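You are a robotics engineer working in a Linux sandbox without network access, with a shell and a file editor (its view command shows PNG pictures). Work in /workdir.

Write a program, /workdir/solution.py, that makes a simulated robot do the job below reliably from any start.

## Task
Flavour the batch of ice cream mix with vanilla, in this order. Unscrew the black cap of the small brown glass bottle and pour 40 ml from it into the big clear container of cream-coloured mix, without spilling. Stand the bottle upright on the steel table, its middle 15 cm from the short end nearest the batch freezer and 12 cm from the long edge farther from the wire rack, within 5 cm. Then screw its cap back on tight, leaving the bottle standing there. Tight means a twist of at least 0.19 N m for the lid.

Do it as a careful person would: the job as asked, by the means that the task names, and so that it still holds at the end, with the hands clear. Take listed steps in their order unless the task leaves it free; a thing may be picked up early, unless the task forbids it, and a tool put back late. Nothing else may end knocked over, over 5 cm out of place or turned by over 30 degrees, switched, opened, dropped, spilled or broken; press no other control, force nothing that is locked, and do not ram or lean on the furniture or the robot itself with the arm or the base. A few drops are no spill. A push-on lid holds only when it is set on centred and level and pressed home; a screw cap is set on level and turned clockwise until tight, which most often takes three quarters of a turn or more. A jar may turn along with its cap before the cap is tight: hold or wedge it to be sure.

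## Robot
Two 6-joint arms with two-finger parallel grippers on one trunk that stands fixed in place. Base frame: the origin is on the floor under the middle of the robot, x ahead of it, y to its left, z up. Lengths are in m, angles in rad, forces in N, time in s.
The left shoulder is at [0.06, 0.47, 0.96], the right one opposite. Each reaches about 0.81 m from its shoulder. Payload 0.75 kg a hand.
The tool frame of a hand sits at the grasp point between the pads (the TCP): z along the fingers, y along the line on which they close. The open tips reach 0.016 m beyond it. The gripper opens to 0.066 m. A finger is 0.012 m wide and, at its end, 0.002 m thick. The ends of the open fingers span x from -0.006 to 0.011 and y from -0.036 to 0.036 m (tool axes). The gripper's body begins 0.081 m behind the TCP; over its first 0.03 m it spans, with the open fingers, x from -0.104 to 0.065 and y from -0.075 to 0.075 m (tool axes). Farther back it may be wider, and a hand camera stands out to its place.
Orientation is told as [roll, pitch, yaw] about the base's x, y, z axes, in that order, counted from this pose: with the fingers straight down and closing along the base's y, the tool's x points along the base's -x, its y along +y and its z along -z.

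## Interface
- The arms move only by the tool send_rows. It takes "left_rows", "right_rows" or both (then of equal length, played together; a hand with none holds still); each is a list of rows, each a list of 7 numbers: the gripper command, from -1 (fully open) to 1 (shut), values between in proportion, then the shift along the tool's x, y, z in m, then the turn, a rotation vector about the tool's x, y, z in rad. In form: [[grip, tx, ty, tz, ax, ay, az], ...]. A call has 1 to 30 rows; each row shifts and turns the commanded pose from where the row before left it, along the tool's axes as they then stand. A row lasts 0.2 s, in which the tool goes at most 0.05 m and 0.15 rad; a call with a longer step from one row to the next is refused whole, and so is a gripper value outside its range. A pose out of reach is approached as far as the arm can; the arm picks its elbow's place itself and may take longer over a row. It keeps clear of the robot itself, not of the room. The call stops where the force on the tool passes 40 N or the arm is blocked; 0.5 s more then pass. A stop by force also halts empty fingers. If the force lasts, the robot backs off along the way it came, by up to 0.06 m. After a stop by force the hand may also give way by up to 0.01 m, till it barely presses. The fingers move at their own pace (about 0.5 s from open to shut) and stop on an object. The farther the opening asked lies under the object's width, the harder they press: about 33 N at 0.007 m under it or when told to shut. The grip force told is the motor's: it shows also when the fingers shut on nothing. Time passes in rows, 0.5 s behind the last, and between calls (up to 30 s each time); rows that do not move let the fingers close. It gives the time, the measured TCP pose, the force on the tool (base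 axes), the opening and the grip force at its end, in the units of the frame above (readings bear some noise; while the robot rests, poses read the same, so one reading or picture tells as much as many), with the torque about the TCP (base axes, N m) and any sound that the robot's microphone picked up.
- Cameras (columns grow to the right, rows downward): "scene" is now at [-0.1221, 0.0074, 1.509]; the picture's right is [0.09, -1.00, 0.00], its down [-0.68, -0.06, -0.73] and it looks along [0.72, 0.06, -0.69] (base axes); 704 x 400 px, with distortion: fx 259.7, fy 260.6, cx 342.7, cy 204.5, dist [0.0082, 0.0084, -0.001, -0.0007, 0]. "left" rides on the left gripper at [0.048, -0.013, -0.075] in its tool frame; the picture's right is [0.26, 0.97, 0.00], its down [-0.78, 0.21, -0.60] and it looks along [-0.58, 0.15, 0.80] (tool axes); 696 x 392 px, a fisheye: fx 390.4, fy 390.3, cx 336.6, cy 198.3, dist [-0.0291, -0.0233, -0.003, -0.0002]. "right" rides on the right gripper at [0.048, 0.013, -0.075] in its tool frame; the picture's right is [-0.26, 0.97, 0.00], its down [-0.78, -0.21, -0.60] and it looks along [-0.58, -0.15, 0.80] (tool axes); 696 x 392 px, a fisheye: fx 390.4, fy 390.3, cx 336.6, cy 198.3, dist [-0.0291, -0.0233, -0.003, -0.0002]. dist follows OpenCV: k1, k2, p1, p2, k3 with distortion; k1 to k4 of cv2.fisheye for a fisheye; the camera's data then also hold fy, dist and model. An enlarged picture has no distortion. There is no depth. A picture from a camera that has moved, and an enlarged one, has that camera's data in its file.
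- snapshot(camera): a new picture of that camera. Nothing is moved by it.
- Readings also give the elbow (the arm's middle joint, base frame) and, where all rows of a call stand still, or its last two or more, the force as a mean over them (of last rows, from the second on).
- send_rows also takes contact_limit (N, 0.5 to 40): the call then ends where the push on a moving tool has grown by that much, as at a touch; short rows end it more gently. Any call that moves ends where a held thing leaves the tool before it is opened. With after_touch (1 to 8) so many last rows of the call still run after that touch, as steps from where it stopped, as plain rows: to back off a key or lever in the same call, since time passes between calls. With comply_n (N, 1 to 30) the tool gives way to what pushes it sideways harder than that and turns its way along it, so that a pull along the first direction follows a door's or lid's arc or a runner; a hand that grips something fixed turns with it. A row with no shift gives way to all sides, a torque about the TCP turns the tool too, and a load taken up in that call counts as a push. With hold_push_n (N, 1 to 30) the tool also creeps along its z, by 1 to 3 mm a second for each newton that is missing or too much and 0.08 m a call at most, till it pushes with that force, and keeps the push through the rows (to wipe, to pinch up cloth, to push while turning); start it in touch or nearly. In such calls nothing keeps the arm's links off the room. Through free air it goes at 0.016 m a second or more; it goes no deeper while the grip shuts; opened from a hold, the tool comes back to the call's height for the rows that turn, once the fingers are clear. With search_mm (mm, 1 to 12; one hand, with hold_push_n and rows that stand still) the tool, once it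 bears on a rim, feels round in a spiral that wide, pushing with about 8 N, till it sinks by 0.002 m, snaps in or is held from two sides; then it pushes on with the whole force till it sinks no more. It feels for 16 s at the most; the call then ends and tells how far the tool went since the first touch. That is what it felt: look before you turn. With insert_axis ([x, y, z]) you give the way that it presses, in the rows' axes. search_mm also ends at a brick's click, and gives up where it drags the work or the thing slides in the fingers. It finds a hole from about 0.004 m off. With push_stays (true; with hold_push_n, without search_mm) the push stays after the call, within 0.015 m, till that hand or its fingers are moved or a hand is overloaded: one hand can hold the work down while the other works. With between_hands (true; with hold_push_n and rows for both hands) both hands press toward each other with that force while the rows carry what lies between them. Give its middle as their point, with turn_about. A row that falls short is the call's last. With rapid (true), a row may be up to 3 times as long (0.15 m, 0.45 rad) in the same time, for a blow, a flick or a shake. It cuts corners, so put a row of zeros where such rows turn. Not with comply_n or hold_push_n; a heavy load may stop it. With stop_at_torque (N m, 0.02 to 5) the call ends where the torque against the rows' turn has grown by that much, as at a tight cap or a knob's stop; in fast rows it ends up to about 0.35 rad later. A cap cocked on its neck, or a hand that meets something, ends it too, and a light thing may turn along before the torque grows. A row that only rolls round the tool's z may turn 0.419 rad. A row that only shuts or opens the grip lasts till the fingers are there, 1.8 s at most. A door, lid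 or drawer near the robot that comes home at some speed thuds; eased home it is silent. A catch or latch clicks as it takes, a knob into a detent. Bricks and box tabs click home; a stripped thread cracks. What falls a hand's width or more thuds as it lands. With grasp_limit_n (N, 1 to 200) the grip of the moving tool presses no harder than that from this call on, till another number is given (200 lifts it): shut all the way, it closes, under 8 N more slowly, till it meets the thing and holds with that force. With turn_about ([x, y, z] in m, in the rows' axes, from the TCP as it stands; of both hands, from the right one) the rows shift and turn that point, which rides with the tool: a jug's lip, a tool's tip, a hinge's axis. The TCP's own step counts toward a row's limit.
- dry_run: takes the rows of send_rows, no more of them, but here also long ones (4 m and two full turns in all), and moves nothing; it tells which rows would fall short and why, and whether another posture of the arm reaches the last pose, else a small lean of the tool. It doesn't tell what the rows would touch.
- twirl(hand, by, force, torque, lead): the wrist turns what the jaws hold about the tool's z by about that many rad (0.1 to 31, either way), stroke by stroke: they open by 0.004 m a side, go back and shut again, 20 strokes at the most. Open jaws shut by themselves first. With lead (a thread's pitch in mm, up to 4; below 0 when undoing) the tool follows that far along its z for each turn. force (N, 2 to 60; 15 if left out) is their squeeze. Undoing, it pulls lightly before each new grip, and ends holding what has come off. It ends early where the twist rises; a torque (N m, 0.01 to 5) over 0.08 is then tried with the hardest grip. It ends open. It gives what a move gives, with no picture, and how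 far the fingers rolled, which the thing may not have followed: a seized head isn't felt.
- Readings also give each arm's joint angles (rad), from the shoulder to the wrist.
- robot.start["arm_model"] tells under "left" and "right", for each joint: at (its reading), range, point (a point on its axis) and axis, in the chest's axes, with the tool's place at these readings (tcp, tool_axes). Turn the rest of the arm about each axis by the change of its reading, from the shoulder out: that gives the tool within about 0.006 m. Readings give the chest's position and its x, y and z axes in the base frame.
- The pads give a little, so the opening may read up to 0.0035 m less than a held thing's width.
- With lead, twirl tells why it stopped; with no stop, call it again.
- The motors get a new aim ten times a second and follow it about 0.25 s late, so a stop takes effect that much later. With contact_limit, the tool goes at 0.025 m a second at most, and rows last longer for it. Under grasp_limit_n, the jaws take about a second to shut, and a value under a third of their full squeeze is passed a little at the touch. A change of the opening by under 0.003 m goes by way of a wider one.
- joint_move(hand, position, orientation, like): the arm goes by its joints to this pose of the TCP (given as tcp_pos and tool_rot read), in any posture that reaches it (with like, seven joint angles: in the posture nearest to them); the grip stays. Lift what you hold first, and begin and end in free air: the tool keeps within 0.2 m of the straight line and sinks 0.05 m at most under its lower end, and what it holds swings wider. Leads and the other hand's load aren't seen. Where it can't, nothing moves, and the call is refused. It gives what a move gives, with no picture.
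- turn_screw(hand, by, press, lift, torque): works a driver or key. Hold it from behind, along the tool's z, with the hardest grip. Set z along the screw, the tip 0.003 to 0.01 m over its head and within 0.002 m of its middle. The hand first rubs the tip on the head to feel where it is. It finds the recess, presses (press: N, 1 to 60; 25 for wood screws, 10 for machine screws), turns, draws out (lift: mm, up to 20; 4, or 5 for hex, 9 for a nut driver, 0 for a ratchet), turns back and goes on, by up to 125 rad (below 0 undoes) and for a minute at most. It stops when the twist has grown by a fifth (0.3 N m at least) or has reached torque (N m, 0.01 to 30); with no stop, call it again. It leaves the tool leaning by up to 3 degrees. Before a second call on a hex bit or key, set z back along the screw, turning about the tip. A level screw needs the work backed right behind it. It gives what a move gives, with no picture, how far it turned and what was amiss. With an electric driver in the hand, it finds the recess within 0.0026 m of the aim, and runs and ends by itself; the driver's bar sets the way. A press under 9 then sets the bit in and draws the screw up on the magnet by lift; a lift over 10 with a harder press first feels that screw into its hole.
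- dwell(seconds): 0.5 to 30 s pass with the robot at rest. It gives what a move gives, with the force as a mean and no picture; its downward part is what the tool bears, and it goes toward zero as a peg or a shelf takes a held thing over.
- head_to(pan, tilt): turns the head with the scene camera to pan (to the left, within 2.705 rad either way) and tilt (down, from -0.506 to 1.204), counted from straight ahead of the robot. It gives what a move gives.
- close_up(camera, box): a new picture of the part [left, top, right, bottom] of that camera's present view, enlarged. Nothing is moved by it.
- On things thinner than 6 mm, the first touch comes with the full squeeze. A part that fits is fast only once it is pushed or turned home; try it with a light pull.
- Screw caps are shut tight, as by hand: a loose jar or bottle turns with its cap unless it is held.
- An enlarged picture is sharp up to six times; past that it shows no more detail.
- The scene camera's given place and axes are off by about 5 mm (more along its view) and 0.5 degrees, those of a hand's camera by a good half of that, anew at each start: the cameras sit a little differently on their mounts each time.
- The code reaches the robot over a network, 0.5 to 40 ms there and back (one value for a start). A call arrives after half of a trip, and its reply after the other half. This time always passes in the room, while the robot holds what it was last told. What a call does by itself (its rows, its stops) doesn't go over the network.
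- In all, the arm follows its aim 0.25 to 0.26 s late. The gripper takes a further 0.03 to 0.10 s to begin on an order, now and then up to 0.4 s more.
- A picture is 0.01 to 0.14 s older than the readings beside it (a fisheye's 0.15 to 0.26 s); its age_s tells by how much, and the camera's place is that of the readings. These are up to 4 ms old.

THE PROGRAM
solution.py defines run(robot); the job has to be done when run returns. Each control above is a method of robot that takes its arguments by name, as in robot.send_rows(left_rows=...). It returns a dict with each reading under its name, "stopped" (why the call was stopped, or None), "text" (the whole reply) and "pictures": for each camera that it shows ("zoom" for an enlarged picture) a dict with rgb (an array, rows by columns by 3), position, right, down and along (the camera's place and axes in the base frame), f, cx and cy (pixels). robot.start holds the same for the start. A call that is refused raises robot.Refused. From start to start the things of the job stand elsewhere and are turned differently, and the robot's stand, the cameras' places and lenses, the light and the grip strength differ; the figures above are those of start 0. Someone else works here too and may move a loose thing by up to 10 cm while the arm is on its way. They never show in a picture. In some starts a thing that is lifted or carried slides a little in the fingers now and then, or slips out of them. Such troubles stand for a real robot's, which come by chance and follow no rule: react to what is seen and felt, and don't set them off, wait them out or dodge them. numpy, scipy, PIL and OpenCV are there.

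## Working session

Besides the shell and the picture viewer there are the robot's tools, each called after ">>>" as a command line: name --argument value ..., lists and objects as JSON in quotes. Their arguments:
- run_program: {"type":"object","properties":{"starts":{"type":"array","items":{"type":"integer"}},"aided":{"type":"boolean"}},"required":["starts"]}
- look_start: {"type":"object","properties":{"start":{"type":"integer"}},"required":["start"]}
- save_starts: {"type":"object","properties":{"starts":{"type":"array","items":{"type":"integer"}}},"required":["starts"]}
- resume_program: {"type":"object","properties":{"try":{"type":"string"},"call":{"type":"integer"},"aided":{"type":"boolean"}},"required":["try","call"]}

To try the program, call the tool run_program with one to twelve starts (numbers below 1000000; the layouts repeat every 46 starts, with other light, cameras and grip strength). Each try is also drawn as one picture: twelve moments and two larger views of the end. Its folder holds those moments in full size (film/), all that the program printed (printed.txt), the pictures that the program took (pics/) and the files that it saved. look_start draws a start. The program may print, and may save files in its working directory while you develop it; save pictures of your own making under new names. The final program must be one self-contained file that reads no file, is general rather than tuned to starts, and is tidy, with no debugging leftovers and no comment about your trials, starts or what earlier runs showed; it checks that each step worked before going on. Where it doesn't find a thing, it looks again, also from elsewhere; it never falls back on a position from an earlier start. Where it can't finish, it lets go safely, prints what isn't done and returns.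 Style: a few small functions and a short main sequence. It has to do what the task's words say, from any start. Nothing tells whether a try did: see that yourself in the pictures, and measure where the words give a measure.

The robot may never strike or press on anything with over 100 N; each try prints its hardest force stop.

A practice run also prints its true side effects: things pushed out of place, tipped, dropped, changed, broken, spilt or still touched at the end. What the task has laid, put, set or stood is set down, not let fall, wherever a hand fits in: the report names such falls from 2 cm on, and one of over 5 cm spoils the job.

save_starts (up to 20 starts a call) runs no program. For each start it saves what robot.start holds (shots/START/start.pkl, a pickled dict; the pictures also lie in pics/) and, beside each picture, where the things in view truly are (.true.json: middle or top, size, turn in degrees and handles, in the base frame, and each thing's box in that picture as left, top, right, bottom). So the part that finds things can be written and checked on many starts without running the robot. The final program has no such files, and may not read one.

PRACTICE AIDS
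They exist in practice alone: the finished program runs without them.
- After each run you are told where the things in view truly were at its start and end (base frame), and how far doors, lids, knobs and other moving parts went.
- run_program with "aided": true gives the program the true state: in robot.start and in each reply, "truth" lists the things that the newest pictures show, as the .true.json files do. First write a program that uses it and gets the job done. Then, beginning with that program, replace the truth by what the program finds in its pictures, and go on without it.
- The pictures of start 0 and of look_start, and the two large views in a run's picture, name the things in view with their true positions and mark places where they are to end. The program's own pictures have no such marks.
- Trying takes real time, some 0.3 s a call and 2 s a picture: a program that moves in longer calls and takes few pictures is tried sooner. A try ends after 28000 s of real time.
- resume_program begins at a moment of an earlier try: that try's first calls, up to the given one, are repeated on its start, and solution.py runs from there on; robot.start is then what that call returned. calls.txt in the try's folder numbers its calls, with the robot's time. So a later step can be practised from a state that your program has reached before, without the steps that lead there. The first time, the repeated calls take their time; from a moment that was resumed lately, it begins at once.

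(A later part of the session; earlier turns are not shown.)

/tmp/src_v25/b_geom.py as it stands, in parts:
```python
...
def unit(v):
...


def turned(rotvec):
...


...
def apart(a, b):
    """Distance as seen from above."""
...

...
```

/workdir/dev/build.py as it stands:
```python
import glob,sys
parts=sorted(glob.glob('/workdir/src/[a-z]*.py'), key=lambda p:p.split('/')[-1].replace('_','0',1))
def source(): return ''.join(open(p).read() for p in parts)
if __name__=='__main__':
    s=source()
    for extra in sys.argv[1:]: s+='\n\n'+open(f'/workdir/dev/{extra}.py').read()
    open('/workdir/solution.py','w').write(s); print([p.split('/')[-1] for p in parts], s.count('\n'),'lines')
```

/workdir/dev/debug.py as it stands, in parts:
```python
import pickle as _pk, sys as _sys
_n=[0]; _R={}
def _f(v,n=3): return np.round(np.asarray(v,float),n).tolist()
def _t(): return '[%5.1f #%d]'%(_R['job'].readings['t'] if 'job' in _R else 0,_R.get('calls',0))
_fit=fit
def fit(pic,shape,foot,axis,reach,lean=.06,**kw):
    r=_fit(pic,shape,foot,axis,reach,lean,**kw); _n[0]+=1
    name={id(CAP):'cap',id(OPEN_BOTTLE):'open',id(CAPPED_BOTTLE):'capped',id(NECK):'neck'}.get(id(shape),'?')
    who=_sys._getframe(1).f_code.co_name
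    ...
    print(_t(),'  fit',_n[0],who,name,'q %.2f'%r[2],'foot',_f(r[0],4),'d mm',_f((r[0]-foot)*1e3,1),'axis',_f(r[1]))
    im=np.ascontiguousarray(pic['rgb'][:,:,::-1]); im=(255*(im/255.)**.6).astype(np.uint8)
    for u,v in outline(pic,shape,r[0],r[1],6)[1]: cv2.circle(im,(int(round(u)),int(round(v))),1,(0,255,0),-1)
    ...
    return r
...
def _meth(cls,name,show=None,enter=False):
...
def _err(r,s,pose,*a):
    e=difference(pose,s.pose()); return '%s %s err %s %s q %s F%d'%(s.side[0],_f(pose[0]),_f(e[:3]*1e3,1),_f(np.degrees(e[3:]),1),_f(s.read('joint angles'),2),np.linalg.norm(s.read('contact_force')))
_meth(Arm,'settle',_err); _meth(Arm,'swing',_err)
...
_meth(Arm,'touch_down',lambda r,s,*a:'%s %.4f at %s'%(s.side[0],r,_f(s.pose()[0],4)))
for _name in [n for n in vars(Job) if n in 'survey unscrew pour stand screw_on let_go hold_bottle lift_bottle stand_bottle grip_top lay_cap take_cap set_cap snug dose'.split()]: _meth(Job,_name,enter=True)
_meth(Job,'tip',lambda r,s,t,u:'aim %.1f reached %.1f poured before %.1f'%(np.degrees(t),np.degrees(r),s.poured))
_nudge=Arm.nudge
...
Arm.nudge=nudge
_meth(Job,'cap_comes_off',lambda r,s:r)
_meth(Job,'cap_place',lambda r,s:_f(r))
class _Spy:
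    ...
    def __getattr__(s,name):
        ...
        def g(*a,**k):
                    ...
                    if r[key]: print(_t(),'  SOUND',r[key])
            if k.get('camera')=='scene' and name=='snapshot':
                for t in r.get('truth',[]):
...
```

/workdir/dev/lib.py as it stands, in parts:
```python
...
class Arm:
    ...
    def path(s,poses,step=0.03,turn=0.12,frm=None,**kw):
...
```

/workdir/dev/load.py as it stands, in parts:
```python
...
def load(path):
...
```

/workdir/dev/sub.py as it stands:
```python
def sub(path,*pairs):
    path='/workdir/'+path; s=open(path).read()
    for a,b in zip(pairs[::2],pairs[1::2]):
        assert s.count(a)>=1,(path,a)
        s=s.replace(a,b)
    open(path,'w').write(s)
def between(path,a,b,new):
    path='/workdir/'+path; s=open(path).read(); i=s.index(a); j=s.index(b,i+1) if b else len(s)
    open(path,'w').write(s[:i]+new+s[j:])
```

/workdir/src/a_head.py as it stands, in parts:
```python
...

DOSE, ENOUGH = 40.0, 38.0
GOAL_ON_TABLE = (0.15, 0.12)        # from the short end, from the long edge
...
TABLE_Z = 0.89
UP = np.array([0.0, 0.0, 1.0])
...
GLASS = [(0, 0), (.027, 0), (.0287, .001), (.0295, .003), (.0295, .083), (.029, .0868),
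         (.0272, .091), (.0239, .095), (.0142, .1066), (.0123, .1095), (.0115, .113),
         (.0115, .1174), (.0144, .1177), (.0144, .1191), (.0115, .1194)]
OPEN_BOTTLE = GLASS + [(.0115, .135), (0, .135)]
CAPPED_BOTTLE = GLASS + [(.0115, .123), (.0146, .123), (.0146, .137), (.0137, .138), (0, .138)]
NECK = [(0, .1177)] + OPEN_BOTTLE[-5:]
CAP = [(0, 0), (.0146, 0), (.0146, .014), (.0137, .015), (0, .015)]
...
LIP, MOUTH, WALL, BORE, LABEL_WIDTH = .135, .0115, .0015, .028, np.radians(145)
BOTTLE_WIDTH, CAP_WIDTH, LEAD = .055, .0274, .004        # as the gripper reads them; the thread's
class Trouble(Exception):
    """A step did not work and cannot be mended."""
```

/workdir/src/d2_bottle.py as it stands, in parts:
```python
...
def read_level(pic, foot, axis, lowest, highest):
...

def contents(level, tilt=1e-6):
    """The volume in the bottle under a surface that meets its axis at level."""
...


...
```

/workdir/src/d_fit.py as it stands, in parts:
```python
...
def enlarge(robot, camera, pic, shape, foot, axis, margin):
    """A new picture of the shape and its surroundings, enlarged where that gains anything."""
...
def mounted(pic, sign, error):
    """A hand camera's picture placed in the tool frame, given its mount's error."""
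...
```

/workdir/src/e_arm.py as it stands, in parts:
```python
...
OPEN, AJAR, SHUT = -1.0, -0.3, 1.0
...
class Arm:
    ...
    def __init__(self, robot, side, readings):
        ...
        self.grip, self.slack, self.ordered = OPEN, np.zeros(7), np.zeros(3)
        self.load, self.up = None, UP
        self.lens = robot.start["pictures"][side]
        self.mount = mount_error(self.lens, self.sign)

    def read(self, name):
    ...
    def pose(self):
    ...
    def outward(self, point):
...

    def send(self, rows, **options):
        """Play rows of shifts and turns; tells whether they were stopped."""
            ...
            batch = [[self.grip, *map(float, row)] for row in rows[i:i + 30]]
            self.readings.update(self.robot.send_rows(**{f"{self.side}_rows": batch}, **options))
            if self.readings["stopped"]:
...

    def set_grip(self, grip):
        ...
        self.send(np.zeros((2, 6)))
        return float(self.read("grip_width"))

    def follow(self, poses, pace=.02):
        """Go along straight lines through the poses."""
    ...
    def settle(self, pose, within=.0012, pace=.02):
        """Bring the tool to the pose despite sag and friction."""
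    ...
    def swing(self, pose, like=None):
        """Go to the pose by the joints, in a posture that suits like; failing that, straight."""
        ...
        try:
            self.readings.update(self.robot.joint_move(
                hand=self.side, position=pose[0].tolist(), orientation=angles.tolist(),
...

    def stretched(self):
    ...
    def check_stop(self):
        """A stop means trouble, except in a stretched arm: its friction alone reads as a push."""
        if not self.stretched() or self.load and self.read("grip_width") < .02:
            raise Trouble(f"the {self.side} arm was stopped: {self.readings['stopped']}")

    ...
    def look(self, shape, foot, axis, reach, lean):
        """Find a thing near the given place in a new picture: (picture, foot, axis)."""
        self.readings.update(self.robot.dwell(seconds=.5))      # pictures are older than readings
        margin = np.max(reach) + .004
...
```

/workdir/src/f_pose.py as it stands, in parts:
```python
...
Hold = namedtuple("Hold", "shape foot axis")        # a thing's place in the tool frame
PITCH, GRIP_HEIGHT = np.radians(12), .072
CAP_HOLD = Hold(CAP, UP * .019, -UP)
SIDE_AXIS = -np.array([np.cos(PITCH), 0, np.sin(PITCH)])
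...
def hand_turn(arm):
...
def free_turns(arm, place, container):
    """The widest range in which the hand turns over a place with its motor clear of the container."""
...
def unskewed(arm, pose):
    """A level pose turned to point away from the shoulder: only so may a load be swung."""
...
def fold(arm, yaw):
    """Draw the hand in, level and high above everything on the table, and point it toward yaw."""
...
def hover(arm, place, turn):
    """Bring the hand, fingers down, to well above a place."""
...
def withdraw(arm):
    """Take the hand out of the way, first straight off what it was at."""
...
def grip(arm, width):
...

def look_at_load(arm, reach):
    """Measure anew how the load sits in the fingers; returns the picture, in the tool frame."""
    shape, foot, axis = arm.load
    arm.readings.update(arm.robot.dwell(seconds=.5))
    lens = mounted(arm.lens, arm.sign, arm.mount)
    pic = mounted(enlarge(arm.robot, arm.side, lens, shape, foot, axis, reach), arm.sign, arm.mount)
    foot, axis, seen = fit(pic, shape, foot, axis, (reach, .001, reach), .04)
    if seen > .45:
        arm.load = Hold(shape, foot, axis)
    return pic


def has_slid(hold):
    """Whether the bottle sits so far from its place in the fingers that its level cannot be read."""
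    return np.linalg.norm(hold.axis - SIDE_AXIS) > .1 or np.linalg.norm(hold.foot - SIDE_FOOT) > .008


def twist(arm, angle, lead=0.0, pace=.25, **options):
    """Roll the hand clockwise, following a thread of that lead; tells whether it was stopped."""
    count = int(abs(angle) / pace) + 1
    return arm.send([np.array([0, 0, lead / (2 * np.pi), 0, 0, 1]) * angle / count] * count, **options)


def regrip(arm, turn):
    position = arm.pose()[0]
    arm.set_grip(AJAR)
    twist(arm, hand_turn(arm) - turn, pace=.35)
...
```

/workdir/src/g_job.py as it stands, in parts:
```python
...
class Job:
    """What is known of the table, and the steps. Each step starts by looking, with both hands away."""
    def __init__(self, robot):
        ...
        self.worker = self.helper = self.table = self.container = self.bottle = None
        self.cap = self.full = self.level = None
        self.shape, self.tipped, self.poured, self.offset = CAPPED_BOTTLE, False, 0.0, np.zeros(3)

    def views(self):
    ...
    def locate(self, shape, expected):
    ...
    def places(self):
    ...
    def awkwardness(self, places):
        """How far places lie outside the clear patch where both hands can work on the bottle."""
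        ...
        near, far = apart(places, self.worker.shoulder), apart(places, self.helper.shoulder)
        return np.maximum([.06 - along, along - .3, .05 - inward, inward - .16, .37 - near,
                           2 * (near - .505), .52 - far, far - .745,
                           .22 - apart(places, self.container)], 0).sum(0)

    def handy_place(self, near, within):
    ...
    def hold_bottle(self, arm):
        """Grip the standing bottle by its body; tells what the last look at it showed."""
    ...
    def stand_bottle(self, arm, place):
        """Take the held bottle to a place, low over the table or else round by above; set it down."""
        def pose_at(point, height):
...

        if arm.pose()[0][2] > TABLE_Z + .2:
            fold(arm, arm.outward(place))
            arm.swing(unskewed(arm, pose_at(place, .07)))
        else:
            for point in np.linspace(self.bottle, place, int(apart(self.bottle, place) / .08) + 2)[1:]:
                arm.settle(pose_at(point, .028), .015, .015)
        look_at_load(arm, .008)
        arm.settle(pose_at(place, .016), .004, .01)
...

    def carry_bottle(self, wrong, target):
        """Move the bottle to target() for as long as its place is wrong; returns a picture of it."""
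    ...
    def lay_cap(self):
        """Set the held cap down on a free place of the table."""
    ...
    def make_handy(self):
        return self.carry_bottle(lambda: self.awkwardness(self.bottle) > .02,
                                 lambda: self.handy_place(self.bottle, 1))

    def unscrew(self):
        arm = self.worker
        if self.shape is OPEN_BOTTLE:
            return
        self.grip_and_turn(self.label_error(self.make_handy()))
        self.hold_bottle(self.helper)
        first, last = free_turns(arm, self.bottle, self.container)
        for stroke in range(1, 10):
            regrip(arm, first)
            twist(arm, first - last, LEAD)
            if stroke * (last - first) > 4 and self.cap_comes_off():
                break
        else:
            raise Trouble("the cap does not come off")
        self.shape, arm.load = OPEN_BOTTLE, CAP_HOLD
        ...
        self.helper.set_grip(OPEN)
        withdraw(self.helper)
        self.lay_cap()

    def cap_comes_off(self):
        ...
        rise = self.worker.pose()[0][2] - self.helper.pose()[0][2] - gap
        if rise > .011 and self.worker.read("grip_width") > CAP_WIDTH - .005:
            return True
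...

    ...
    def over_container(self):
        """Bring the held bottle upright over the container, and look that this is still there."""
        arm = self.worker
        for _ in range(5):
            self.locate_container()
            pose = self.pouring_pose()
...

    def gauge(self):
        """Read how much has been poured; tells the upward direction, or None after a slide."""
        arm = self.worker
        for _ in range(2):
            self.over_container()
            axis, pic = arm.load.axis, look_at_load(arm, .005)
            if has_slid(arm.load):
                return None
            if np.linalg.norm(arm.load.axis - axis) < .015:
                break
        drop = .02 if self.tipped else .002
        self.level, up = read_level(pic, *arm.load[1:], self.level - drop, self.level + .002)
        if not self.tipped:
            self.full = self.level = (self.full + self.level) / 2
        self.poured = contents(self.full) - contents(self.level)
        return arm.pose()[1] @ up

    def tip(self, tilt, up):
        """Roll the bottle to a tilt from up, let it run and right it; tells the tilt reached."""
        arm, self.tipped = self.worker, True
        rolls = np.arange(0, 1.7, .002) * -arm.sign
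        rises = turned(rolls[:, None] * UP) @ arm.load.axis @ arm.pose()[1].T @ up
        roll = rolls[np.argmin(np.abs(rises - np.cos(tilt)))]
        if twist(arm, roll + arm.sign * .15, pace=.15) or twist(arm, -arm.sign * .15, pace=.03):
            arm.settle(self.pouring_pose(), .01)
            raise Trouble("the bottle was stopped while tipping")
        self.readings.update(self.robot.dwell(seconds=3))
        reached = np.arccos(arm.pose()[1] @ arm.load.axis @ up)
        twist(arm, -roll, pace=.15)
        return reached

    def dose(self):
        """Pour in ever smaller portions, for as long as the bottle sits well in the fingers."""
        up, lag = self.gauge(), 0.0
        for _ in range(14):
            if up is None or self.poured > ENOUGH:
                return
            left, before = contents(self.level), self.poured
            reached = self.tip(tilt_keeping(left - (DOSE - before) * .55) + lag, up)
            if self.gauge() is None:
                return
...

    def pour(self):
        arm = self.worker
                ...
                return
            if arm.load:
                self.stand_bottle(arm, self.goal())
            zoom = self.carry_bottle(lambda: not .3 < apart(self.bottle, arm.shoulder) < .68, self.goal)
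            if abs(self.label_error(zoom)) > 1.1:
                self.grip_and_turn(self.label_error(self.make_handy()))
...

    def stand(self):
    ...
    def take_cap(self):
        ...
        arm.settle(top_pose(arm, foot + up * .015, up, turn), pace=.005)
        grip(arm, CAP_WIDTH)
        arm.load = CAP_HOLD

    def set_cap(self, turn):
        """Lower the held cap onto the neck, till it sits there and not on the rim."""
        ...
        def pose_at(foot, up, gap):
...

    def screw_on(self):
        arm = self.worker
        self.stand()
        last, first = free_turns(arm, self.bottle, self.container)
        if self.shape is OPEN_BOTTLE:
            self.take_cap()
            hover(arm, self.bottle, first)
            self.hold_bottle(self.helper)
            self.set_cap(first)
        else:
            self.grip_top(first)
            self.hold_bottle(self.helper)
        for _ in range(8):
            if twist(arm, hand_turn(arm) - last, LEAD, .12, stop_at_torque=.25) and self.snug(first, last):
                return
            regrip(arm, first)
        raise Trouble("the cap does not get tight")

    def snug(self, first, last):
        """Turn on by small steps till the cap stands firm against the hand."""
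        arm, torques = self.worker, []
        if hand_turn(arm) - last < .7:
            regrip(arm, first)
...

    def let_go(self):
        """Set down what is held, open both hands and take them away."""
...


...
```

```bash
cd /workdir && cp -r src /tmp/src_032 && cat > /tmp/e1.py <<'EOF'
import sys; sys.path.insert(0,'dev')
from sub import *
sub('src/a_head.py','DOSE, ENOUGH = 40.0, 38.0','DOSE, ENOUGH = 40.0, 37.5')
# ---- arm
sub('src/e_arm.py',
'        self.load, self.up = None, UP\n','        self.load, self.up, self.width = None, UP, 0.0\n',
'''    def send(self, rows, **options):''','''    def note(self, reply):
        """Take in a reply's readings; a change of the opening means that the load has slipped."""
        self.readings.update(reply)
        before, self.width = self.width, float(self.read("grip_width"))
        if self.load and abs(self.width - before) > .004:
            raise Trouble(f"what the {self.side} hand held has slipped")

    def wait(self, seconds=.5):
        self.note(self.robot.dwell(seconds=seconds))

    def send(self, rows, **options):''',
'''            self.readings.update(self.robot.send_rows(**{f"{self.side}_rows": batch}, **options))''',
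'''            self.note(self.robot.send_rows(**{f"{self.side}_rows": batch}, **options))''',
'''        return float(self.read("grip_width"))

    def follow''','''        return self.width

    def follow''',
'''            self.readings.update(self.robot.joint_move(''','''            self.note(self.robot.joint_move(''',
'''        if not self.stretched() or self.load and self.read("grip_width") < .02:''','''        if not self.stretched():''',
'''        self.readings.update(self.robot.dwell(seconds=.5))      # pictures are older than readings''',
'''        self.wait()         # pictures are older than readings''')
# ---- bottle
between('src/d2_bottle.py','def contents(',None,'''def wears_cap(pic, foot):
    cap = fit(pic, CAP, foot + UP * .1245, UP, (.001, .001, .002), .005)[2]
    return cap > fit(pic, NECK, foot, UP, .001, .005)[2] - .2


def contents(level):
    heights = np.arange(.003, level, .00002)
    return (np.pi * (np.interp(heights, *np.array(GLASS).T[::-1]) - WALL) ** 2).sum() * 20


def brim_tilt(volume):
    """The tilt at which the bottle holds just that much."""
    return 1.2985 + .00219 * (199.5 - volume)
''')
# ---- poses
sub('src/f_pose.py',
'''    if arm.load:
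        arm.settle(unskewed(arm, arm.pose()), .01)
''','''    if arm.load:
        position, axes = unskewed(arm, arm.pose())
        arm.settle((position + UP * max(0, TABLE_Z + .16 - position[2]), axes), .01, .012)
''')
between('src/f_pose.py','def look_at_load','def twist','''def look_at_load(arm, reach):
    """Measure anew how the load sits in the fingers; returns the picture, if it shows the load."""
    shape, foot, axis = arm.load
    arm.wait()
    lens = mounted(arm.lens, arm.sign, arm.mount)
    pic = enlarge(arm.robot, arm.side, lens, shape, foot, axis, reach)
    pic = mounted(pic, arm.sign, arm.mount)
    fits = [fit(pic, shape, foot, axis, (reach, .001, reach), .04)]
    if shape is not CAP and fits[0][2] < .6:
        for axis in turned(np.outer([-.2, 0, .2], [0, 1, 0])) @ SIDE_AXIS:
            fits += [fit(pic, shape, -(GRIP_HEIGHT + slide) * axis - UP * .003, axis, .012, .2)
                     for slide in (.002, .02, .04)]
    foot, axis, seen = max(fits, key=lambda found: found[2])
    if seen > .45:
        arm.load = Hold(shape, foot, axis)
        return pic


def has_slid(arm):
    """Whether the bottle has slid so far that the camera sees its level against the label."""
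    _, foot, axis = arm.load
    eye = mounted(arm.lens, arm.sign, arm.mount)["position"]
    return (eye - foot) @ axis > .052 or -foot @ axis > .08 or abs(axis[1]) > .08


''')
# ---- job
sub('src/g_job.py',
'''        self.cap = self.full = self.level = None
        self.shape, self.tipped, self.poured, self.offset = CAPPED_BOTTLE, False, 0.0, np.zeros(3)
''','''        self.cap = self.full = self.level = self.up = None
        self.shape, self.offset = CAPPED_BOTTLE, np.zeros(3)
        self.tipped, self.poured, self.lag = False, 0.0, 0.0
''',
'''        return np.maximum([.06 - along, along - .3, .05 - inward, inward - .16, .37 - near,
                           2 * (near - .505), .52 - far, far - .745,
                           .22 - apart(places, self.container)], 0).sum(0)
''','''        excess = [.06 - along, along - .3, .05 - inward, inward - .16, .37 - near,
                  2 * (near - .505), .52 - far, far - .745, .22 - apart(places, self.container)]
        if self.cap is not None:
            excess.append(.125 - apart(places, self.cap))
        return np.maximum(excess, 0).sum(0)
''',
'''        if arm.pose()[0][2] > TABLE_Z + .2:
            fold(arm, arm.outward(place))
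            arm.swing(unskewed(arm, pose_at(place, .07)))
        else:
            for point in np.linspace(self.bottle, place, int(apart(self.bottle, place) / .08) + 2)[1:]:
                arm.settle(pose_at(point, .028), .015, .015)
''','''        here = arm.pose()[0]
        if here[2] > TABLE_Z + .2:
            fold(arm, arm.outward(place))
            arm.swing(unskewed(arm, pose_at(place, .07)))
        else:
            steps = int(apart(here, place) / .08) + 2
            for point in np.linspace([*here[:2], TABLE_Z], place, steps)[1:]:
                arm.settle(pose_at(point, .028), .015, .015)
''',
'''        return self.carry_bottle(lambda: self.awkwardness(self.bottle) > .02,
                                 lambda: self.handy_place(self.bottle, 1))

    def unscrew(self):
        arm = self.worker
        if self.shape is OPEN_BOTTLE:
            return
''','''        return self.carry_bottle(
            lambda: self.awkwardness(self.bottle) > self.awkwardness(self.places()).min() + .02,
            lambda: self.handy_place(self.bottle, 1))

    def unscrew(self):
        if self.shape is CAPPED_BOTTLE:
            self.take_cap_off()
            self.lay_cap()
        self.cap = self.locate(CAP, self.cap)[0]
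        if apart(self.cap, self.goal()) < .11:
            self.make_handy()
            self.take_cap()
            self.lay_cap()

    def take_cap_off(self):
        arm = self.worker
''',
'''        withdraw(self.helper)
        self.lay_cap()
''','''        withdraw(self.helper)
''',
'''self.worker.read("grip_width") > CAP_WIDTH - .005''','''self.worker.width > CAP_WIDTH - .005''',
'''        grip(arm, CAP_WIDTH)
        arm.load = CAP_HOLD
''','''        grip(arm, CAP_WIDTH)
        self.cap, arm.load = None, CAP_HOLD
''')
between('src/g_job.py','    def gauge(self):','    def pour(self):','''    def gauge(self):
        """Read how much has been poured; tells whether the bottle's seat allows that."""
        arm = self.worker
        for _ in range(2):
            self.over_container()
            axis, pic = arm.load.axis, look_at_load(arm, .005)
            if not pic or has_slid(arm):
                return False
            if np.linalg.norm(arm.load.axis - axis) < .015:
                break
        drop = .02 if self.tipped else .002
        self.level, up = read_level(pic, *arm.load[1:], self.level - drop, self.level + .002)
        if not self.tipped:
            self.full = self.level = (self.full + self.level) / 2
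            self.up = arm.pose()[1] @ unit(up + arm.load.axis)
        self.poured = contents(self.full) - contents(self.level)
        return True

    def roll_to(self, tilt, pace):
        arm = self.worker
        rolls = np.arange(0, 1.7, .001) * -arm.sign
        rises = turned(rolls[:, None] * UP) @ arm.load.axis @ arm.pose()[1].T @ self.up
        roll = rolls[np.argmin(np.abs(rises - np.cos(tilt)))]
        if abs(roll) > .001 and twist(arm, roll, pace=pace):
            arm.check_stop()

    def tip(self, tilt):
        """Roll the bottle to a tilt, let it run and right it; tells the tilt reached."""
        arm, upright, self.tipped = self.worker, self.worker.pose(), True
        try:
            self.roll_to(tilt - .13, .15)
            look_at_load(arm, .005)
            for short, pace in ((.02, .03), (0, .015), (0, .015)):
                self.roll_to(tilt - short, pace)
            arm.wait(2.5)
            return np.arccos(arm.pose()[1] @ arm.load.axis @ self.up)
        finally:
            arm.follow([upright])

    def dose(self):
        """Pour in ever smaller portions, for as long as the bottle sits well in the fingers."""
        arm, readable = self.worker, self.gauge()
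        for _ in range(10):
            if not readable or self.poured > ENOUGH:
                return
            if self.lag > .08:
                break
            before = self.poured
            portion = (DOSE - before) * np.interp(before, [0, 30], [.55, 1])
            reached = self.tip(brim_tilt(contents(self.level) - portion) + self.lag)
            axis, readable = arm.load.axis, self.gauge()
            if readable and np.linalg.norm(arm.load.axis - axis) < .015:
                late = reached - brim_tilt(contents(self.level))
                self.lag = late if self.poured - before > 1.5 else max(self.lag, late) + .003
        raise Trouble("the vanilla does not run as it should")

''')
sub('src/g_job.py','''        for _ in range(5):
            if self.poured > ENOUGH:''','''        for _ in range(8):
            if self.poured > ENOUGH:''')
between('src/g_job.py','    def screw_on(self):','    def snug(','''    def screw_on(self):
        """Begins by finding the cap, and by taking it off again where a try has failed."""
        arm, total = self.worker, 0.0
        self.unscrew()
        self.stand()
        last, first = free_turns(arm, self.bottle, self.container)
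        self.take_cap()
        hover(arm, self.bottle, first)
        self.hold_bottle(self.helper)
        self.set_cap(first)
        while total < 9:
            start = hand_turn(arm)
            stopped = twist(arm, start - last, LEAD, .12, stop_at_torque=.25)
            total += max(start - hand_turn(arm), .3)
            if stopped and self.snug(first, last):
                if total < 3.6:
                    raise Trouble("the cap sticks before it is home")
                return self.let_go()
            regrip(arm, first)
        raise Trouble("the cap does not get tight")

''')
between('src/g_job.py','    def let_go(self):',None,'''    def check(self):
        goal = self.table.point(*GOAL_ON_TABLE)
        self.carry_bottle(lambda: apart(self.bottle, goal) > .044, self.goal)

    def let_go(self):
        """Set down what is held, open both hands and take them away."""
        self.readings.update(self.robot.dwell(seconds=.5))
        for arm in sorted(self.arms, key=lambda a: (a.load is not None, a.pose()[1][2, 2])):
            arm.width = float(arm.read("grip_width"))
            if arm.load and arm.width > .012:
                look_at_load(arm, .008)
                self.lay_cap() if arm.load.shape is CAP else self.stand_bottle(arm, self.bottle)
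            arm.load = None
            if arm.width > .012:
                arm.set_grip(OPEN)
            withdraw(arm)
            arm.set_grip(OPEN)

    def recover(self):
        """Let go after trouble, and look whether the cap is on the bottle."""
        self.let_go()
        if self.bottle is not None and self.cap is None:
            self.bottle, zoom = self.locate(self.shape, self.bottle)
            self.shape = CAPPED_BOTTLE if wears_cap(zoom, self.bottle) else OPEN_BOTTLE


def attempt(name, step, robot):
    """Run a step; tells whether it worked."""
    try:
        step()
        return True
    except (Trouble, robot.Refused) as trouble:
        print(f"Could not {name}: {trouble}.")
        return False


def run(robot):
    job = Job(robot)
    steps = [("clear the view", job.let_go), ("find the things", job.survey),
             ("unscrew the cap", job.unscrew), ("pour the vanilla", job.pour),
             ("stand the bottle at its place", job.stand), ("screw the cap on", job.screw_on),
             ("see the bottle at its place", job.check)]
    for number, (name, step) in enumerate(steps):
        for _ in range(6):
            if attempt(name, step, robot):
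                break
            any(attempt("let go", job.recover, robot) for _ in range(3))
        else:
            print("Not done:", ", ".join(name for name, _ in steps[number:]))
            return
    print(f"Poured {job.poured:.0f} ml; the bottle stands at its place, its cap tight.")
''')
# ---- debug
sub('dev/debug.py',
"_n=[0]; _R={}\n","""_n=[0]; _R={}
_print=print
def print(*a):
    with open('log.txt','a') as o: _print(*a,file=o)
    if isinstance(a[0],str) and a[0][:5] in('Could','Not d','Poure'): _print(_t(),*a)
""",
"_meth(Job,'tip',lambda r,s,t,u:'aim %.1f reached %.1f poured before %.1f'%(np.degrees(t),np.degrees(r),s.poured))",
"_meth(Job,'tip',lambda r,s,t:'aim %.1f reached %.1f poured before %.1f lag %.2f'%(np.degrees(t),np.degrees(r),s.poured,np.degrees(s.lag)))\n_wrap('wears_cap',lambda r,*a:r)",
"q %s F%d'%(","q %s F%d w%.1f'%(","np.linalg.norm(s.read('contact_force')))","np.linalg.norm(s.read('contact_force')),s.width*1e3)",
"snug dose'","snug dose recover check'",
"""            if k.get('camera')=='scene' and name=='snapshot':""","""            if 'truth' in r: _R['truth']={t['name']:t for t in r['truth']}
            if k.get('camera')=='scene' and name=='snapshot':""",
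"""    im=np.ascontiguousarray(pic['rgb'][:,:,::-1])""","""    if name=='neck' and who=='set_cap':
        arm=_R['job'].worker; p,A=arm.pose(); T=_R.get('truth',{})
        d=p+A@arm.load.foot-r[0]; h=d@r[1]; est=(d-h*r[1])@A
        tr=(np.array(T['lid']['centre'])-T['vanilla extract bottle']['centre']) if 'lid' in T and 'vanilla extract bottle' in T else np.zeros(3)*np.nan
        print(_t(),'  AIM',arm.side,'est',_f(est[:2]*1e3,1),'h %.1f'%(h*1e3),'true',_f((tr*[1,1,0]@A)[:2]*1e3,1),'h %.1f'%((T.get('lid',{}).get('centre',[0,0,0])[2]-.8975)*1e3))
    im=np.ascontiguousarray(pic['rgb'][:,:,::-1])""")
EOF
python3 /tmp/e1.py && sed -i 's#printed.txt#log.txt#' show && cat > /tmp/t.py <<'EOF'
exec(open('/workdir/dev/load.py').read())
for l in (.084,.0678,.076): print(l,contents(l),np.degrees(brim_tilt(contents(l))))
res={'open':[],'capped':[]}
for p in sorted(glob.glob('/workdir/runs/03[02]*/f*_spot.pkl')):
    pic,name,foot,axis,reach,lean,r=load(p)
    if name in res and r[2]>.5:
        res[name].append(round(fit(pic, CAP, r[0] + UP * .1245, UP, (.001, .001, .002), .005)[2]-fit(pic, NECK, r[0], UP, .001, .005)[2],2))
print({k:sorted(v) for k,v in res.items()})
EOF
python3 /tmp/t.py; python3 -c "
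import json,glob
print(open(glob.glob('shots/0/pics/*scene.true.json')[0]).read()[:1500])"
```

```text
0.084 199.49237466048993 74.3995265082365
0.0678 159.60295989885296 79.40476080590062
0.076 179.799630750251 76.87052784590063
{'open': [-0.79, -0.77, -0.76, -0.75, -0.73, -0.71, -0.7, -0.67, -0.67, -0.66, -0.65, -0.65, -0.65, -0.64, -0.63, -0.63, -0.63, -0.61, -0.61, -0.61, -0.6, -0.6, -0.59, -0.59, -0.59, -0.58, -0.56, -0.53, -0.46, -0.4], 'capped': [0.03, 0.14, 0.18, 0.24, 0.25, 0.27, 0.3, 0.33, 0.36, 0.36, 0.37, 0.39, 0.39, 0.47]}
{"time_s": 0.0, "things": [{"name": "vanilla extract bottle", "centre": [0.321, 0.051, 0.957], "size": [0.059, 0.059, 0.135], "yaw": -145.0, "tilt": 0, "foot_top_z": [0.89, 1.025], "box": [331, 227, 354, 264]}, {"name": "clear mix container", "centre": [0.545, -0.095, 1.032], "size": [0.218, 0.245, 0.284], "yaw": 95.0, "tilt": 0, "foot_top_z": [0.89, 1.174], "box": [362, 111, 446, 224]}, {"name": "big white pail", "centre": [0.45, 0.421, 1.007], "size": [0.31, 0.31, 0.235], "yaw": -20.0, "tilt": 0, "foot_top_z": [0.89, 1.125], "box": [144, 131, 276, 246]}, {"name": "tall white ice cream tub", "centre": [0.45, 0.421, 1.027], "size": [0.25, 0.246, 0.266], "yaw": -90.0, "tilt": 0, "foot_top_z": [0.894, 1.16], "box": [149, 119, 261, 187]}, {"name": "white tasting spoon", "centre": [0.471, 0.661, 0.951], "size": [0.166, 0.022, 0.004], "yaw": -50.0, "tilt": 48, "foot_top_z": [0.889, 1.014], "box": [150, 194, 160, 212]}, {"name": "soap pump", "centre": [0.479, 0.2, 1.066], "handles": [[0.475, 0.203, 1.072]], "moves": "slides", "axis": [0.0, 0.0, -1.0], "now": -0.0, "shut_open": [0.0, 0.013], "box": [291, 165, 305, 178]}, {"name": "white tasting spoon", "centre": [0.48, 0.678, 0.946], "size": [0.166, 0.022, 0.004], "yaw": -58.0, "tilt": 41, "foot_top_z":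 [0.889, 1.002], "box": [145, 192, 158, 209]}, {"name": "caramel-stained tasting spoon", "centre": [0.491, 0.686, 0.943], "size": [0.166, 0.022, 0.004], "yaw": -66.0, "tilt": 38, "foot_top_z": [0.89, 0.996], "box": [144, 191, 157, 205
```

```bash
cd /workdir && cat > /tmp/e2.py <<'EOF'
import sys; sys.path.insert(0,'dev')
from sub import *
between('src/g_job.py','    def screw_on(self):','    def check(','''    def screw_on(self):
        """Begins by finding the cap, and by taking it off again where a try has failed."""
        self.unscrew()
        self.stand()
        last, first = free_turns(self.worker, self.bottle, self.container)
        self.take_cap()
        hover(self.worker, self.bottle, first)
        self.hold_bottle(self.helper)
        self.set_cap(first)
        if self.tighten(first, last) < 3.6:
            raise Trouble("the cap sticks before it is home")
        self.let_go()

    def tighten(self, first, last):
        """Turn the cap stroke by stroke till it stands firm; tells how far it went."""
        arm, total, stopped = self.worker, 0.0, False
        for _ in range(14):
            start = hand_turn(arm)
            if stopped and self.stands_firm():
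                return total
            stopped = not stopped and twist(arm, start - last, LEAD, .12, stop_at_torque=.25)
            total += start - hand_turn(arm)
            if hand_turn(arm) - last < .7:
                regrip(arm, first)
        raise Trouble("the cap does not get tight")

    def stands_firm(self):
        """Turn on by small steps, and tell whether the cap withstands the hand."""
        arm, torques = self.worker, []
        while len(torques) < 20 and not twist(arm, .03):
            torques.append(arm.read("wrist_torque")[2])
            if min(torques[-2:]) > .45 and len(torques) > 1:
                return True
        return np.median(torques[-5:] or [0]) > .3

''')
sub('dev/debug.py','snug dose','tighten dose',"_meth(Job,'cap_comes_off'","_meth(Job,'tighten',lambda r,s,*a:'%.2f'%r); _meth(Job,'stands_firm',lambda r,s,*a:r)\n_meth(Job,'cap_comes_off'")
EOF
python3 /tmp/e2.py && python3 dev/build.py debug && python3 -c "import solution"
```

```text
['a_head.py', 'b_geom.py', 'c_scene.py', 'd_fit.py', 'd2_bottle.py', 'e_arm.py', 'f_pose.py', 'g_job.py'] 1346 lines
```

>>> run_program --starts '[3,4,7,8,11,13]' --aided true

```text
start 3: the program ran to its end; ended at 462 s after 368 calls; force stops 2, the hardest at 40 N; side effects: none; picture: runs/034_start3/film.png
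truly, at the start (base frame, m): vanilla extract bottle middle [0.292, -0.087, 0.957], turned -60.0 degrees; clear mix container middle [0.577, -0.121, 1.032], turned 2.0 degrees; big white pail middle [0.45, 0.321, 1.007], turned -20.0 degrees; tall white ice cream tub middle [0.45, 0.321, 1.027], turned -90.0 degrees; white tasting spoon middle [0.471, 0.561, 0.951], turned -50.0 degrees; white tasting spoon middle [0.48, 0.578, 0.946], turned -58.0 degrees; caramel-stained tasting spoon middle [0.491, 0.586, 0.943], turned -66.0 degrees; tub of tasting spoons middle [0.49, 0.588, 0.946], turned -90.0 degrees; white tasting spoon middle [0.504, 0.589, 0.946], turned -74.0 degrees; white tasting spoon middle [0.524, 0.585, 0.952], turned -81.0 degrees; lid middle [0.292, -0.087, 1.021], turned -60.0 degrees; soap pump middle [0.479, 0.1, 1.066], slid to -0.0 (shut 0.0, open 0.013); lid middle [0.745, 0.428, 1.183], turned -80.0 degrees
truly, at the end (base frame, m): vanilla extract bottle middle [0.356, -0.198, 0.957], turned 169.0 degrees; clear mix container middle [0.577, -0.121, 1.032], turned 2.0 degrees; big white pail middle [0.45, 0.321, 1.007], turned -20.0 degrees; tall white ice cream tub middle [0.45, 0.321, 1.027], turned -90.0 degrees; lid middle [0.356, -0.198, 1.021], turned -153.0 degrees; lid middle [0.745, 0.428, 1.183], turned -80.0 degrees; soap pump middle [0.479, 0.1, 1.066], slid to -0.0 (shut 0.0, open 0.013); white tasting spoon middle [0.471, 0.561, 0.951], turned -50.0 degrees
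truly, parts that move: soap pump slides from 0 (shut) to 13 (open) mm: -0 at the start, -0 to -0 on the way, -0 at the end
[ 39.2 #30] Could not unscrew the cap: the left arm was stopped: stopped (left hand): the force on the tool passed its limit at 40 N (the readings are from after the stop) (hand on the other arm); the commanded pose is now the measured one.
[461.7 #368] Poured 48 ml; the bottle stands at its place, its cap tight.

start 4: the program ran to its end; ended at 435 s after 364 calls; force stops 0; side effects: none; picture: runs/034_start4/film.png
truly, at the start (base frame, m): vanilla extract bottle middle [0.3, 0.229, 0.957], turned -139.0 degrees; clear mix container middle [0.572, 0.122, 1.032], turned 146.0 degrees; soap pump middle [0.479, 0.35, 1.066], slid to -0.0 (shut 0.0, open 0.013); big white pail middle [0.45, 0.571, 1.007], turned -20.0 degrees; tall white ice cream tub middle [0.45, 0.571, 1.027], turned -90.0 degrees; lid middle [0.3, 0.229, 1.021], turned -139.0 degrees; lilac hand soap middle [0.475, 0.353, 0.965], turned 2.0 degrees; white spatula middle [0.716, 0.471, 1.011], turned -70.0 degrees; short white ice cream tub middle [0.7, 0.465, 0.998], turned -90.0 degrees
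truly, at the end (base frame, m): vanilla extract bottle middle [0.352, 0.057, 0.957], turned 41.0 degrees; clear mix container middle [0.572, 0.122, 1.032], turned 146.0 degrees; soap pump middle [0.479, 0.35, 1.066], slid to -0.0 (shut 0.0, open 0.013); lilac hand soap middle [0.475, 0.353, 0.965], turned 2.0 degrees; big white pail middle [0.45, 0.571, 1.007], turned -20.0 degrees; tall white ice cream tub middle [0.45, 0.571, 1.027], turned -90.0 degrees; lid middle [0.352, 0.057, 1.021], turned 81.0 degrees
truly, parts that move: soap pump slides from 0 (shut) to 13 (open) mm: -0 at the start, -0 to -0 on the way, -0 at the end
[434.4 #364] Poured 44 ml; the bottle stands at its place, its cap tight.

start 7: the program ran to its end; ended at 373 s after 313 calls; force stops 1, the hardest at 40 N; side effects: none; picture: runs/034_start7/film.png
truly, at the start (base frame, m): vanilla extract bottle middle [0.292, 0.114, 0.957], turned 11.0 degrees; clear mix container middle [0.583, 0.162, 1.032], turned -109.0 degrees; soap pump middle [0.479, 0.35, 1.066], slid to -0.0 (shut 0.0, open 0.013); big white pail middle [0.45, 0.571, 1.007], turned -20.0 degrees; tall white ice cream tub middle [0.45, 0.571, 1.027], turned -90.0 degrees; lilac hand soap middle [0.475, 0.353, 0.965], turned 2.0 degrees; lid middle [0.292, 0.114, 1.021], turned 11.0 degrees; white spatula middle [0.716, 0.471, 1.011], turned -70.0 degrees; short white ice cream tub middle [0.7, 0.465, 0.998], turned -90.0 degrees; white tasting spoon middle [0.471, 0.811, 0.951], turned -50.0 degrees
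truly, at the end (base frame, m): vanilla extract bottle middle [0.353, 0.058, 0.957], turned 19.0 degrees; clear mix container middle [0.583, 0.162, 1.032], turned -109.0 degrees; soap pump middle [0.479, 0.35, 1.066], slid to -0.0 (shut 0.0, open 0.013); lilac hand soap middle [0.475, 0.353, 0.965], turned 2.0 degrees; big white pail middle [0.45, 0.571, 1.007], turned -20.0 degrees; tall white ice cream tub middle [0.45, 0.571, 1.027], turned -90.0 degrees; lid middle [0.353, 0.058, 1.021], turned -98.0 degrees
truly, parts that move: soap pump slides from 0 (shut) to 13 (open) mm: -0 at the start, -0 to -0 on the way, -0 at the end
[220.7 #183] Could not screw the cap on: the left hand has not got hold.
[372.7 #313] Poured 41 ml; the bottle stands at its place, its cap tight.

start 8: the program ran to its end; ended at 320 s after 255 calls; force stops 0; side effects: none; picture: runs/034_start8/film.png
truly, at the start (base frame, m): vanilla extract bottle middle [0.362, -0.08, 0.957], turned 112.0 degrees; clear mix container middle [0.583, -0.132, 1.032], turned -35.0 degrees; big white pail middle [0.45, 0.321, 1.007], turned -20.0 degrees; tall white ice cream tub middle [0.45, 0.321, 1.027], turned -90.0 degrees; white tasting spoon middle [0.471, 0.561, 0.951], turned -50.0 degrees; white tasting spoon middle [0.48, 0.578, 0.946], turned -58.0 degrees; caramel-stained tasting spoon middle [0.491, 0.586, 0.943], turned -66.0 degrees; tub of tasting spoons middle [0.49, 0.588, 0.946], turned -90.0 degrees; white tasting spoon middle [0.504, 0.589, 0.946], turned -74.0 degrees; white tasting spoon middle [0.524, 0.585, 0.952], turned -81.0 degrees; lid middle [0.362, -0.08, 1.021], turned 112.0 degrees; soap pump middle [0.479, 0.1, 1.066], slid to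 -0.0 (shut 0.0, open 0.013); lid middle [0.745, 0.428, 1.183], turned -80.0 degrees
truly, at the end (base frame, m): vanilla extract bottle middle [0.35, -0.195, 0.957], turned 166.0 degrees; clear mix container middle [0.583, -0.132, 1.032], turned -35.0 degrees; big white pail middle [0.45, 0.321, 1.007], turned -20.0 degrees; tall white ice cream tub middle [0.45, 0.321, 1.027], turned -90.0 degrees; lid middle [0.35, -0.195, 1.021], turned -168.0 degrees; lid middle [0.745, 0.428, 1.183], turned -80.0 degrees; soap pump middle [0.479, 0.1, 1.066], slid to -0.0 (shut 0.0, open 0.013); white tasting spoon middle [0.471, 0.561, 0.951], turned -50.0 degrees; white tasting spoon middle [0.48, 0.578, 0.946], turned -58.0 degrees
truly, parts that move: soap pump slides from 0 (shut) to 13 (open) mm: -0 at the start, -0 to -0 on the way, -0 at the end
[319.1 #255] Poured 41 ml; the bottle stands at its place, its cap tight.

start 11: the program ran to its end; ended at 703 s after 552 calls; force stops 0; side effects: none; picture: runs/034_start11/film.png
truly, at the start (base frame, m): vanilla extract bottle middle [0.28, -0.031, 0.957], turned -74.0 degrees; clear mix container middle [0.564, -0.188, 1.032], turned 153.0 degrees; white tasting spoon middle [0.471, 0.511, 0.951], turned -50.0 degrees; white tasting spoon middle [0.48, 0.528, 0.946], turned -58.0 degrees; big white pail middle [0.45, 0.271, 1.007], turned -20.0 degrees; tall white ice cream tub middle [0.45, 0.271, 1.027], turned -90.0 degrees; caramel-stained tasting spoon middle [0.491, 0.536, 0.943], turned -66.0 degrees; tub of tasting spoons middle [0.49, 0.538, 0.946], turned -90.0 degrees; white tasting spoon middle [0.504, 0.539, 0.946], turned -74.0 degrees; white tasting spoon middle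 [0.524, 0.535, 0.952], turned -81.0 degrees; sealed sleeve of tub lids middle [0.645, 0.705, 1.038], turned -66.0 degrees
truly, at the end (base frame, m): vanilla extract bottle middle [0.345, -0.22, 0.957], turned 174.0 degrees; clear mix container middle [0.564, -0.188, 1.032], turned 153.0 degrees; big white pail middle [0.45, 0.271, 1.007], turned -20.0 degrees; tall white ice cream tub middle [0.45, 0.271, 1.027], turned -90.0 degrees; lid middle [0.345, -0.22, 1.021], turned 162.0 degrees; lid middle [0.745, 0.378, 1.183], turned -80.0 degrees; soap pump middle [0.479, 0.05, 1.066], slid to -0.0 (shut 0.0, open 0.013); white tasting spoon middle [0.471, 0.511, 0.951], turned -50.0 degrees; white tasting spoon middle [0.48, 0.528, 0.946], turned -58.0 degrees; caramel-stained tasting spoon middle [0.491, 0.536, 0.943], turned -66.0 degrees; tub of tasting spoons middle [0.49, 0.538, 0.946], turned -90.0 degrees; white tasting spoon middle [0.504, 0.539, 0.946], turned -74.0 degrees
truly, parts that move: soap pump slides from 0 (shut) to 13 (open) mm: -0 at the start, -0 to -0 on the way, -0 at the end
[285.2 #225] Could not screw the cap on: the left hand has not got hold.
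[366.7 #286] Could not screw the cap on: the left hand has not got hold.
[456.5 #356] Could not screw the cap on: the left hand has not got hold.
[540.2 #422] Could not screw the cap on: the left hand has not got hold.
[701.8 #552] Poured 40 ml; the bottle stands at its place, its cap tight.

start 13: the program ran to its end; ended at 366 s after 300 calls; force stops 0; side effects: none; picture: runs/034_start13/film.png
truly, at the start (base frame, m): vanilla extract bottle middle [0.567, 0.132, 0.957], turned 35.0 degrees; clear mix container middle [0.629, -0.188, 1.032], turned 20.0 degrees
truly, at the end (base frame, m): vanilla extract bottle middle [0.421, -0.093, 0.957], turned 129.0 degrees; clear mix container middle [0.629, -0.188, 1.032], turned 20.0 degrees; lid middle [0.421, -0.093, 1.021], turned -140.0 degrees
truly, parts that move: soap pump slides from 0 (shut) to 13 (open) mm: -0 at the start, -0 to -0 on the way, -0 at the end
[366.0 #300] Poured 43 ml; the bottle stands at its place, its cap tight.
```

```bash
cd /workdir; for s in 3 4 7 8 11 13; do echo == $s; ./show 034_start$s/ "liquid_surface|  tip |look_at_load open|LIFT_B|Poured|Could" | cut -c1-140; done
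```

```text
== 3
== 4
== 7
== 8
== 11
== 13cut: '/workdir/runs/034_start3/*/log.txt': No such file or directory
cut: '/workdir/runs/034_start4/*/log.txt': No such file or directory
cut: '/workdir/runs/034_start7/*/log.txt': No such file or directory
cut: '/workdir/runs/034_start8/*/log.txt': No such file or directory
cut: '/workdir/runs/034_start11/*/log.txt': No such file or directory
cut: '/workdir/runs/034_start13/*/log.txt': No such file or directory
```

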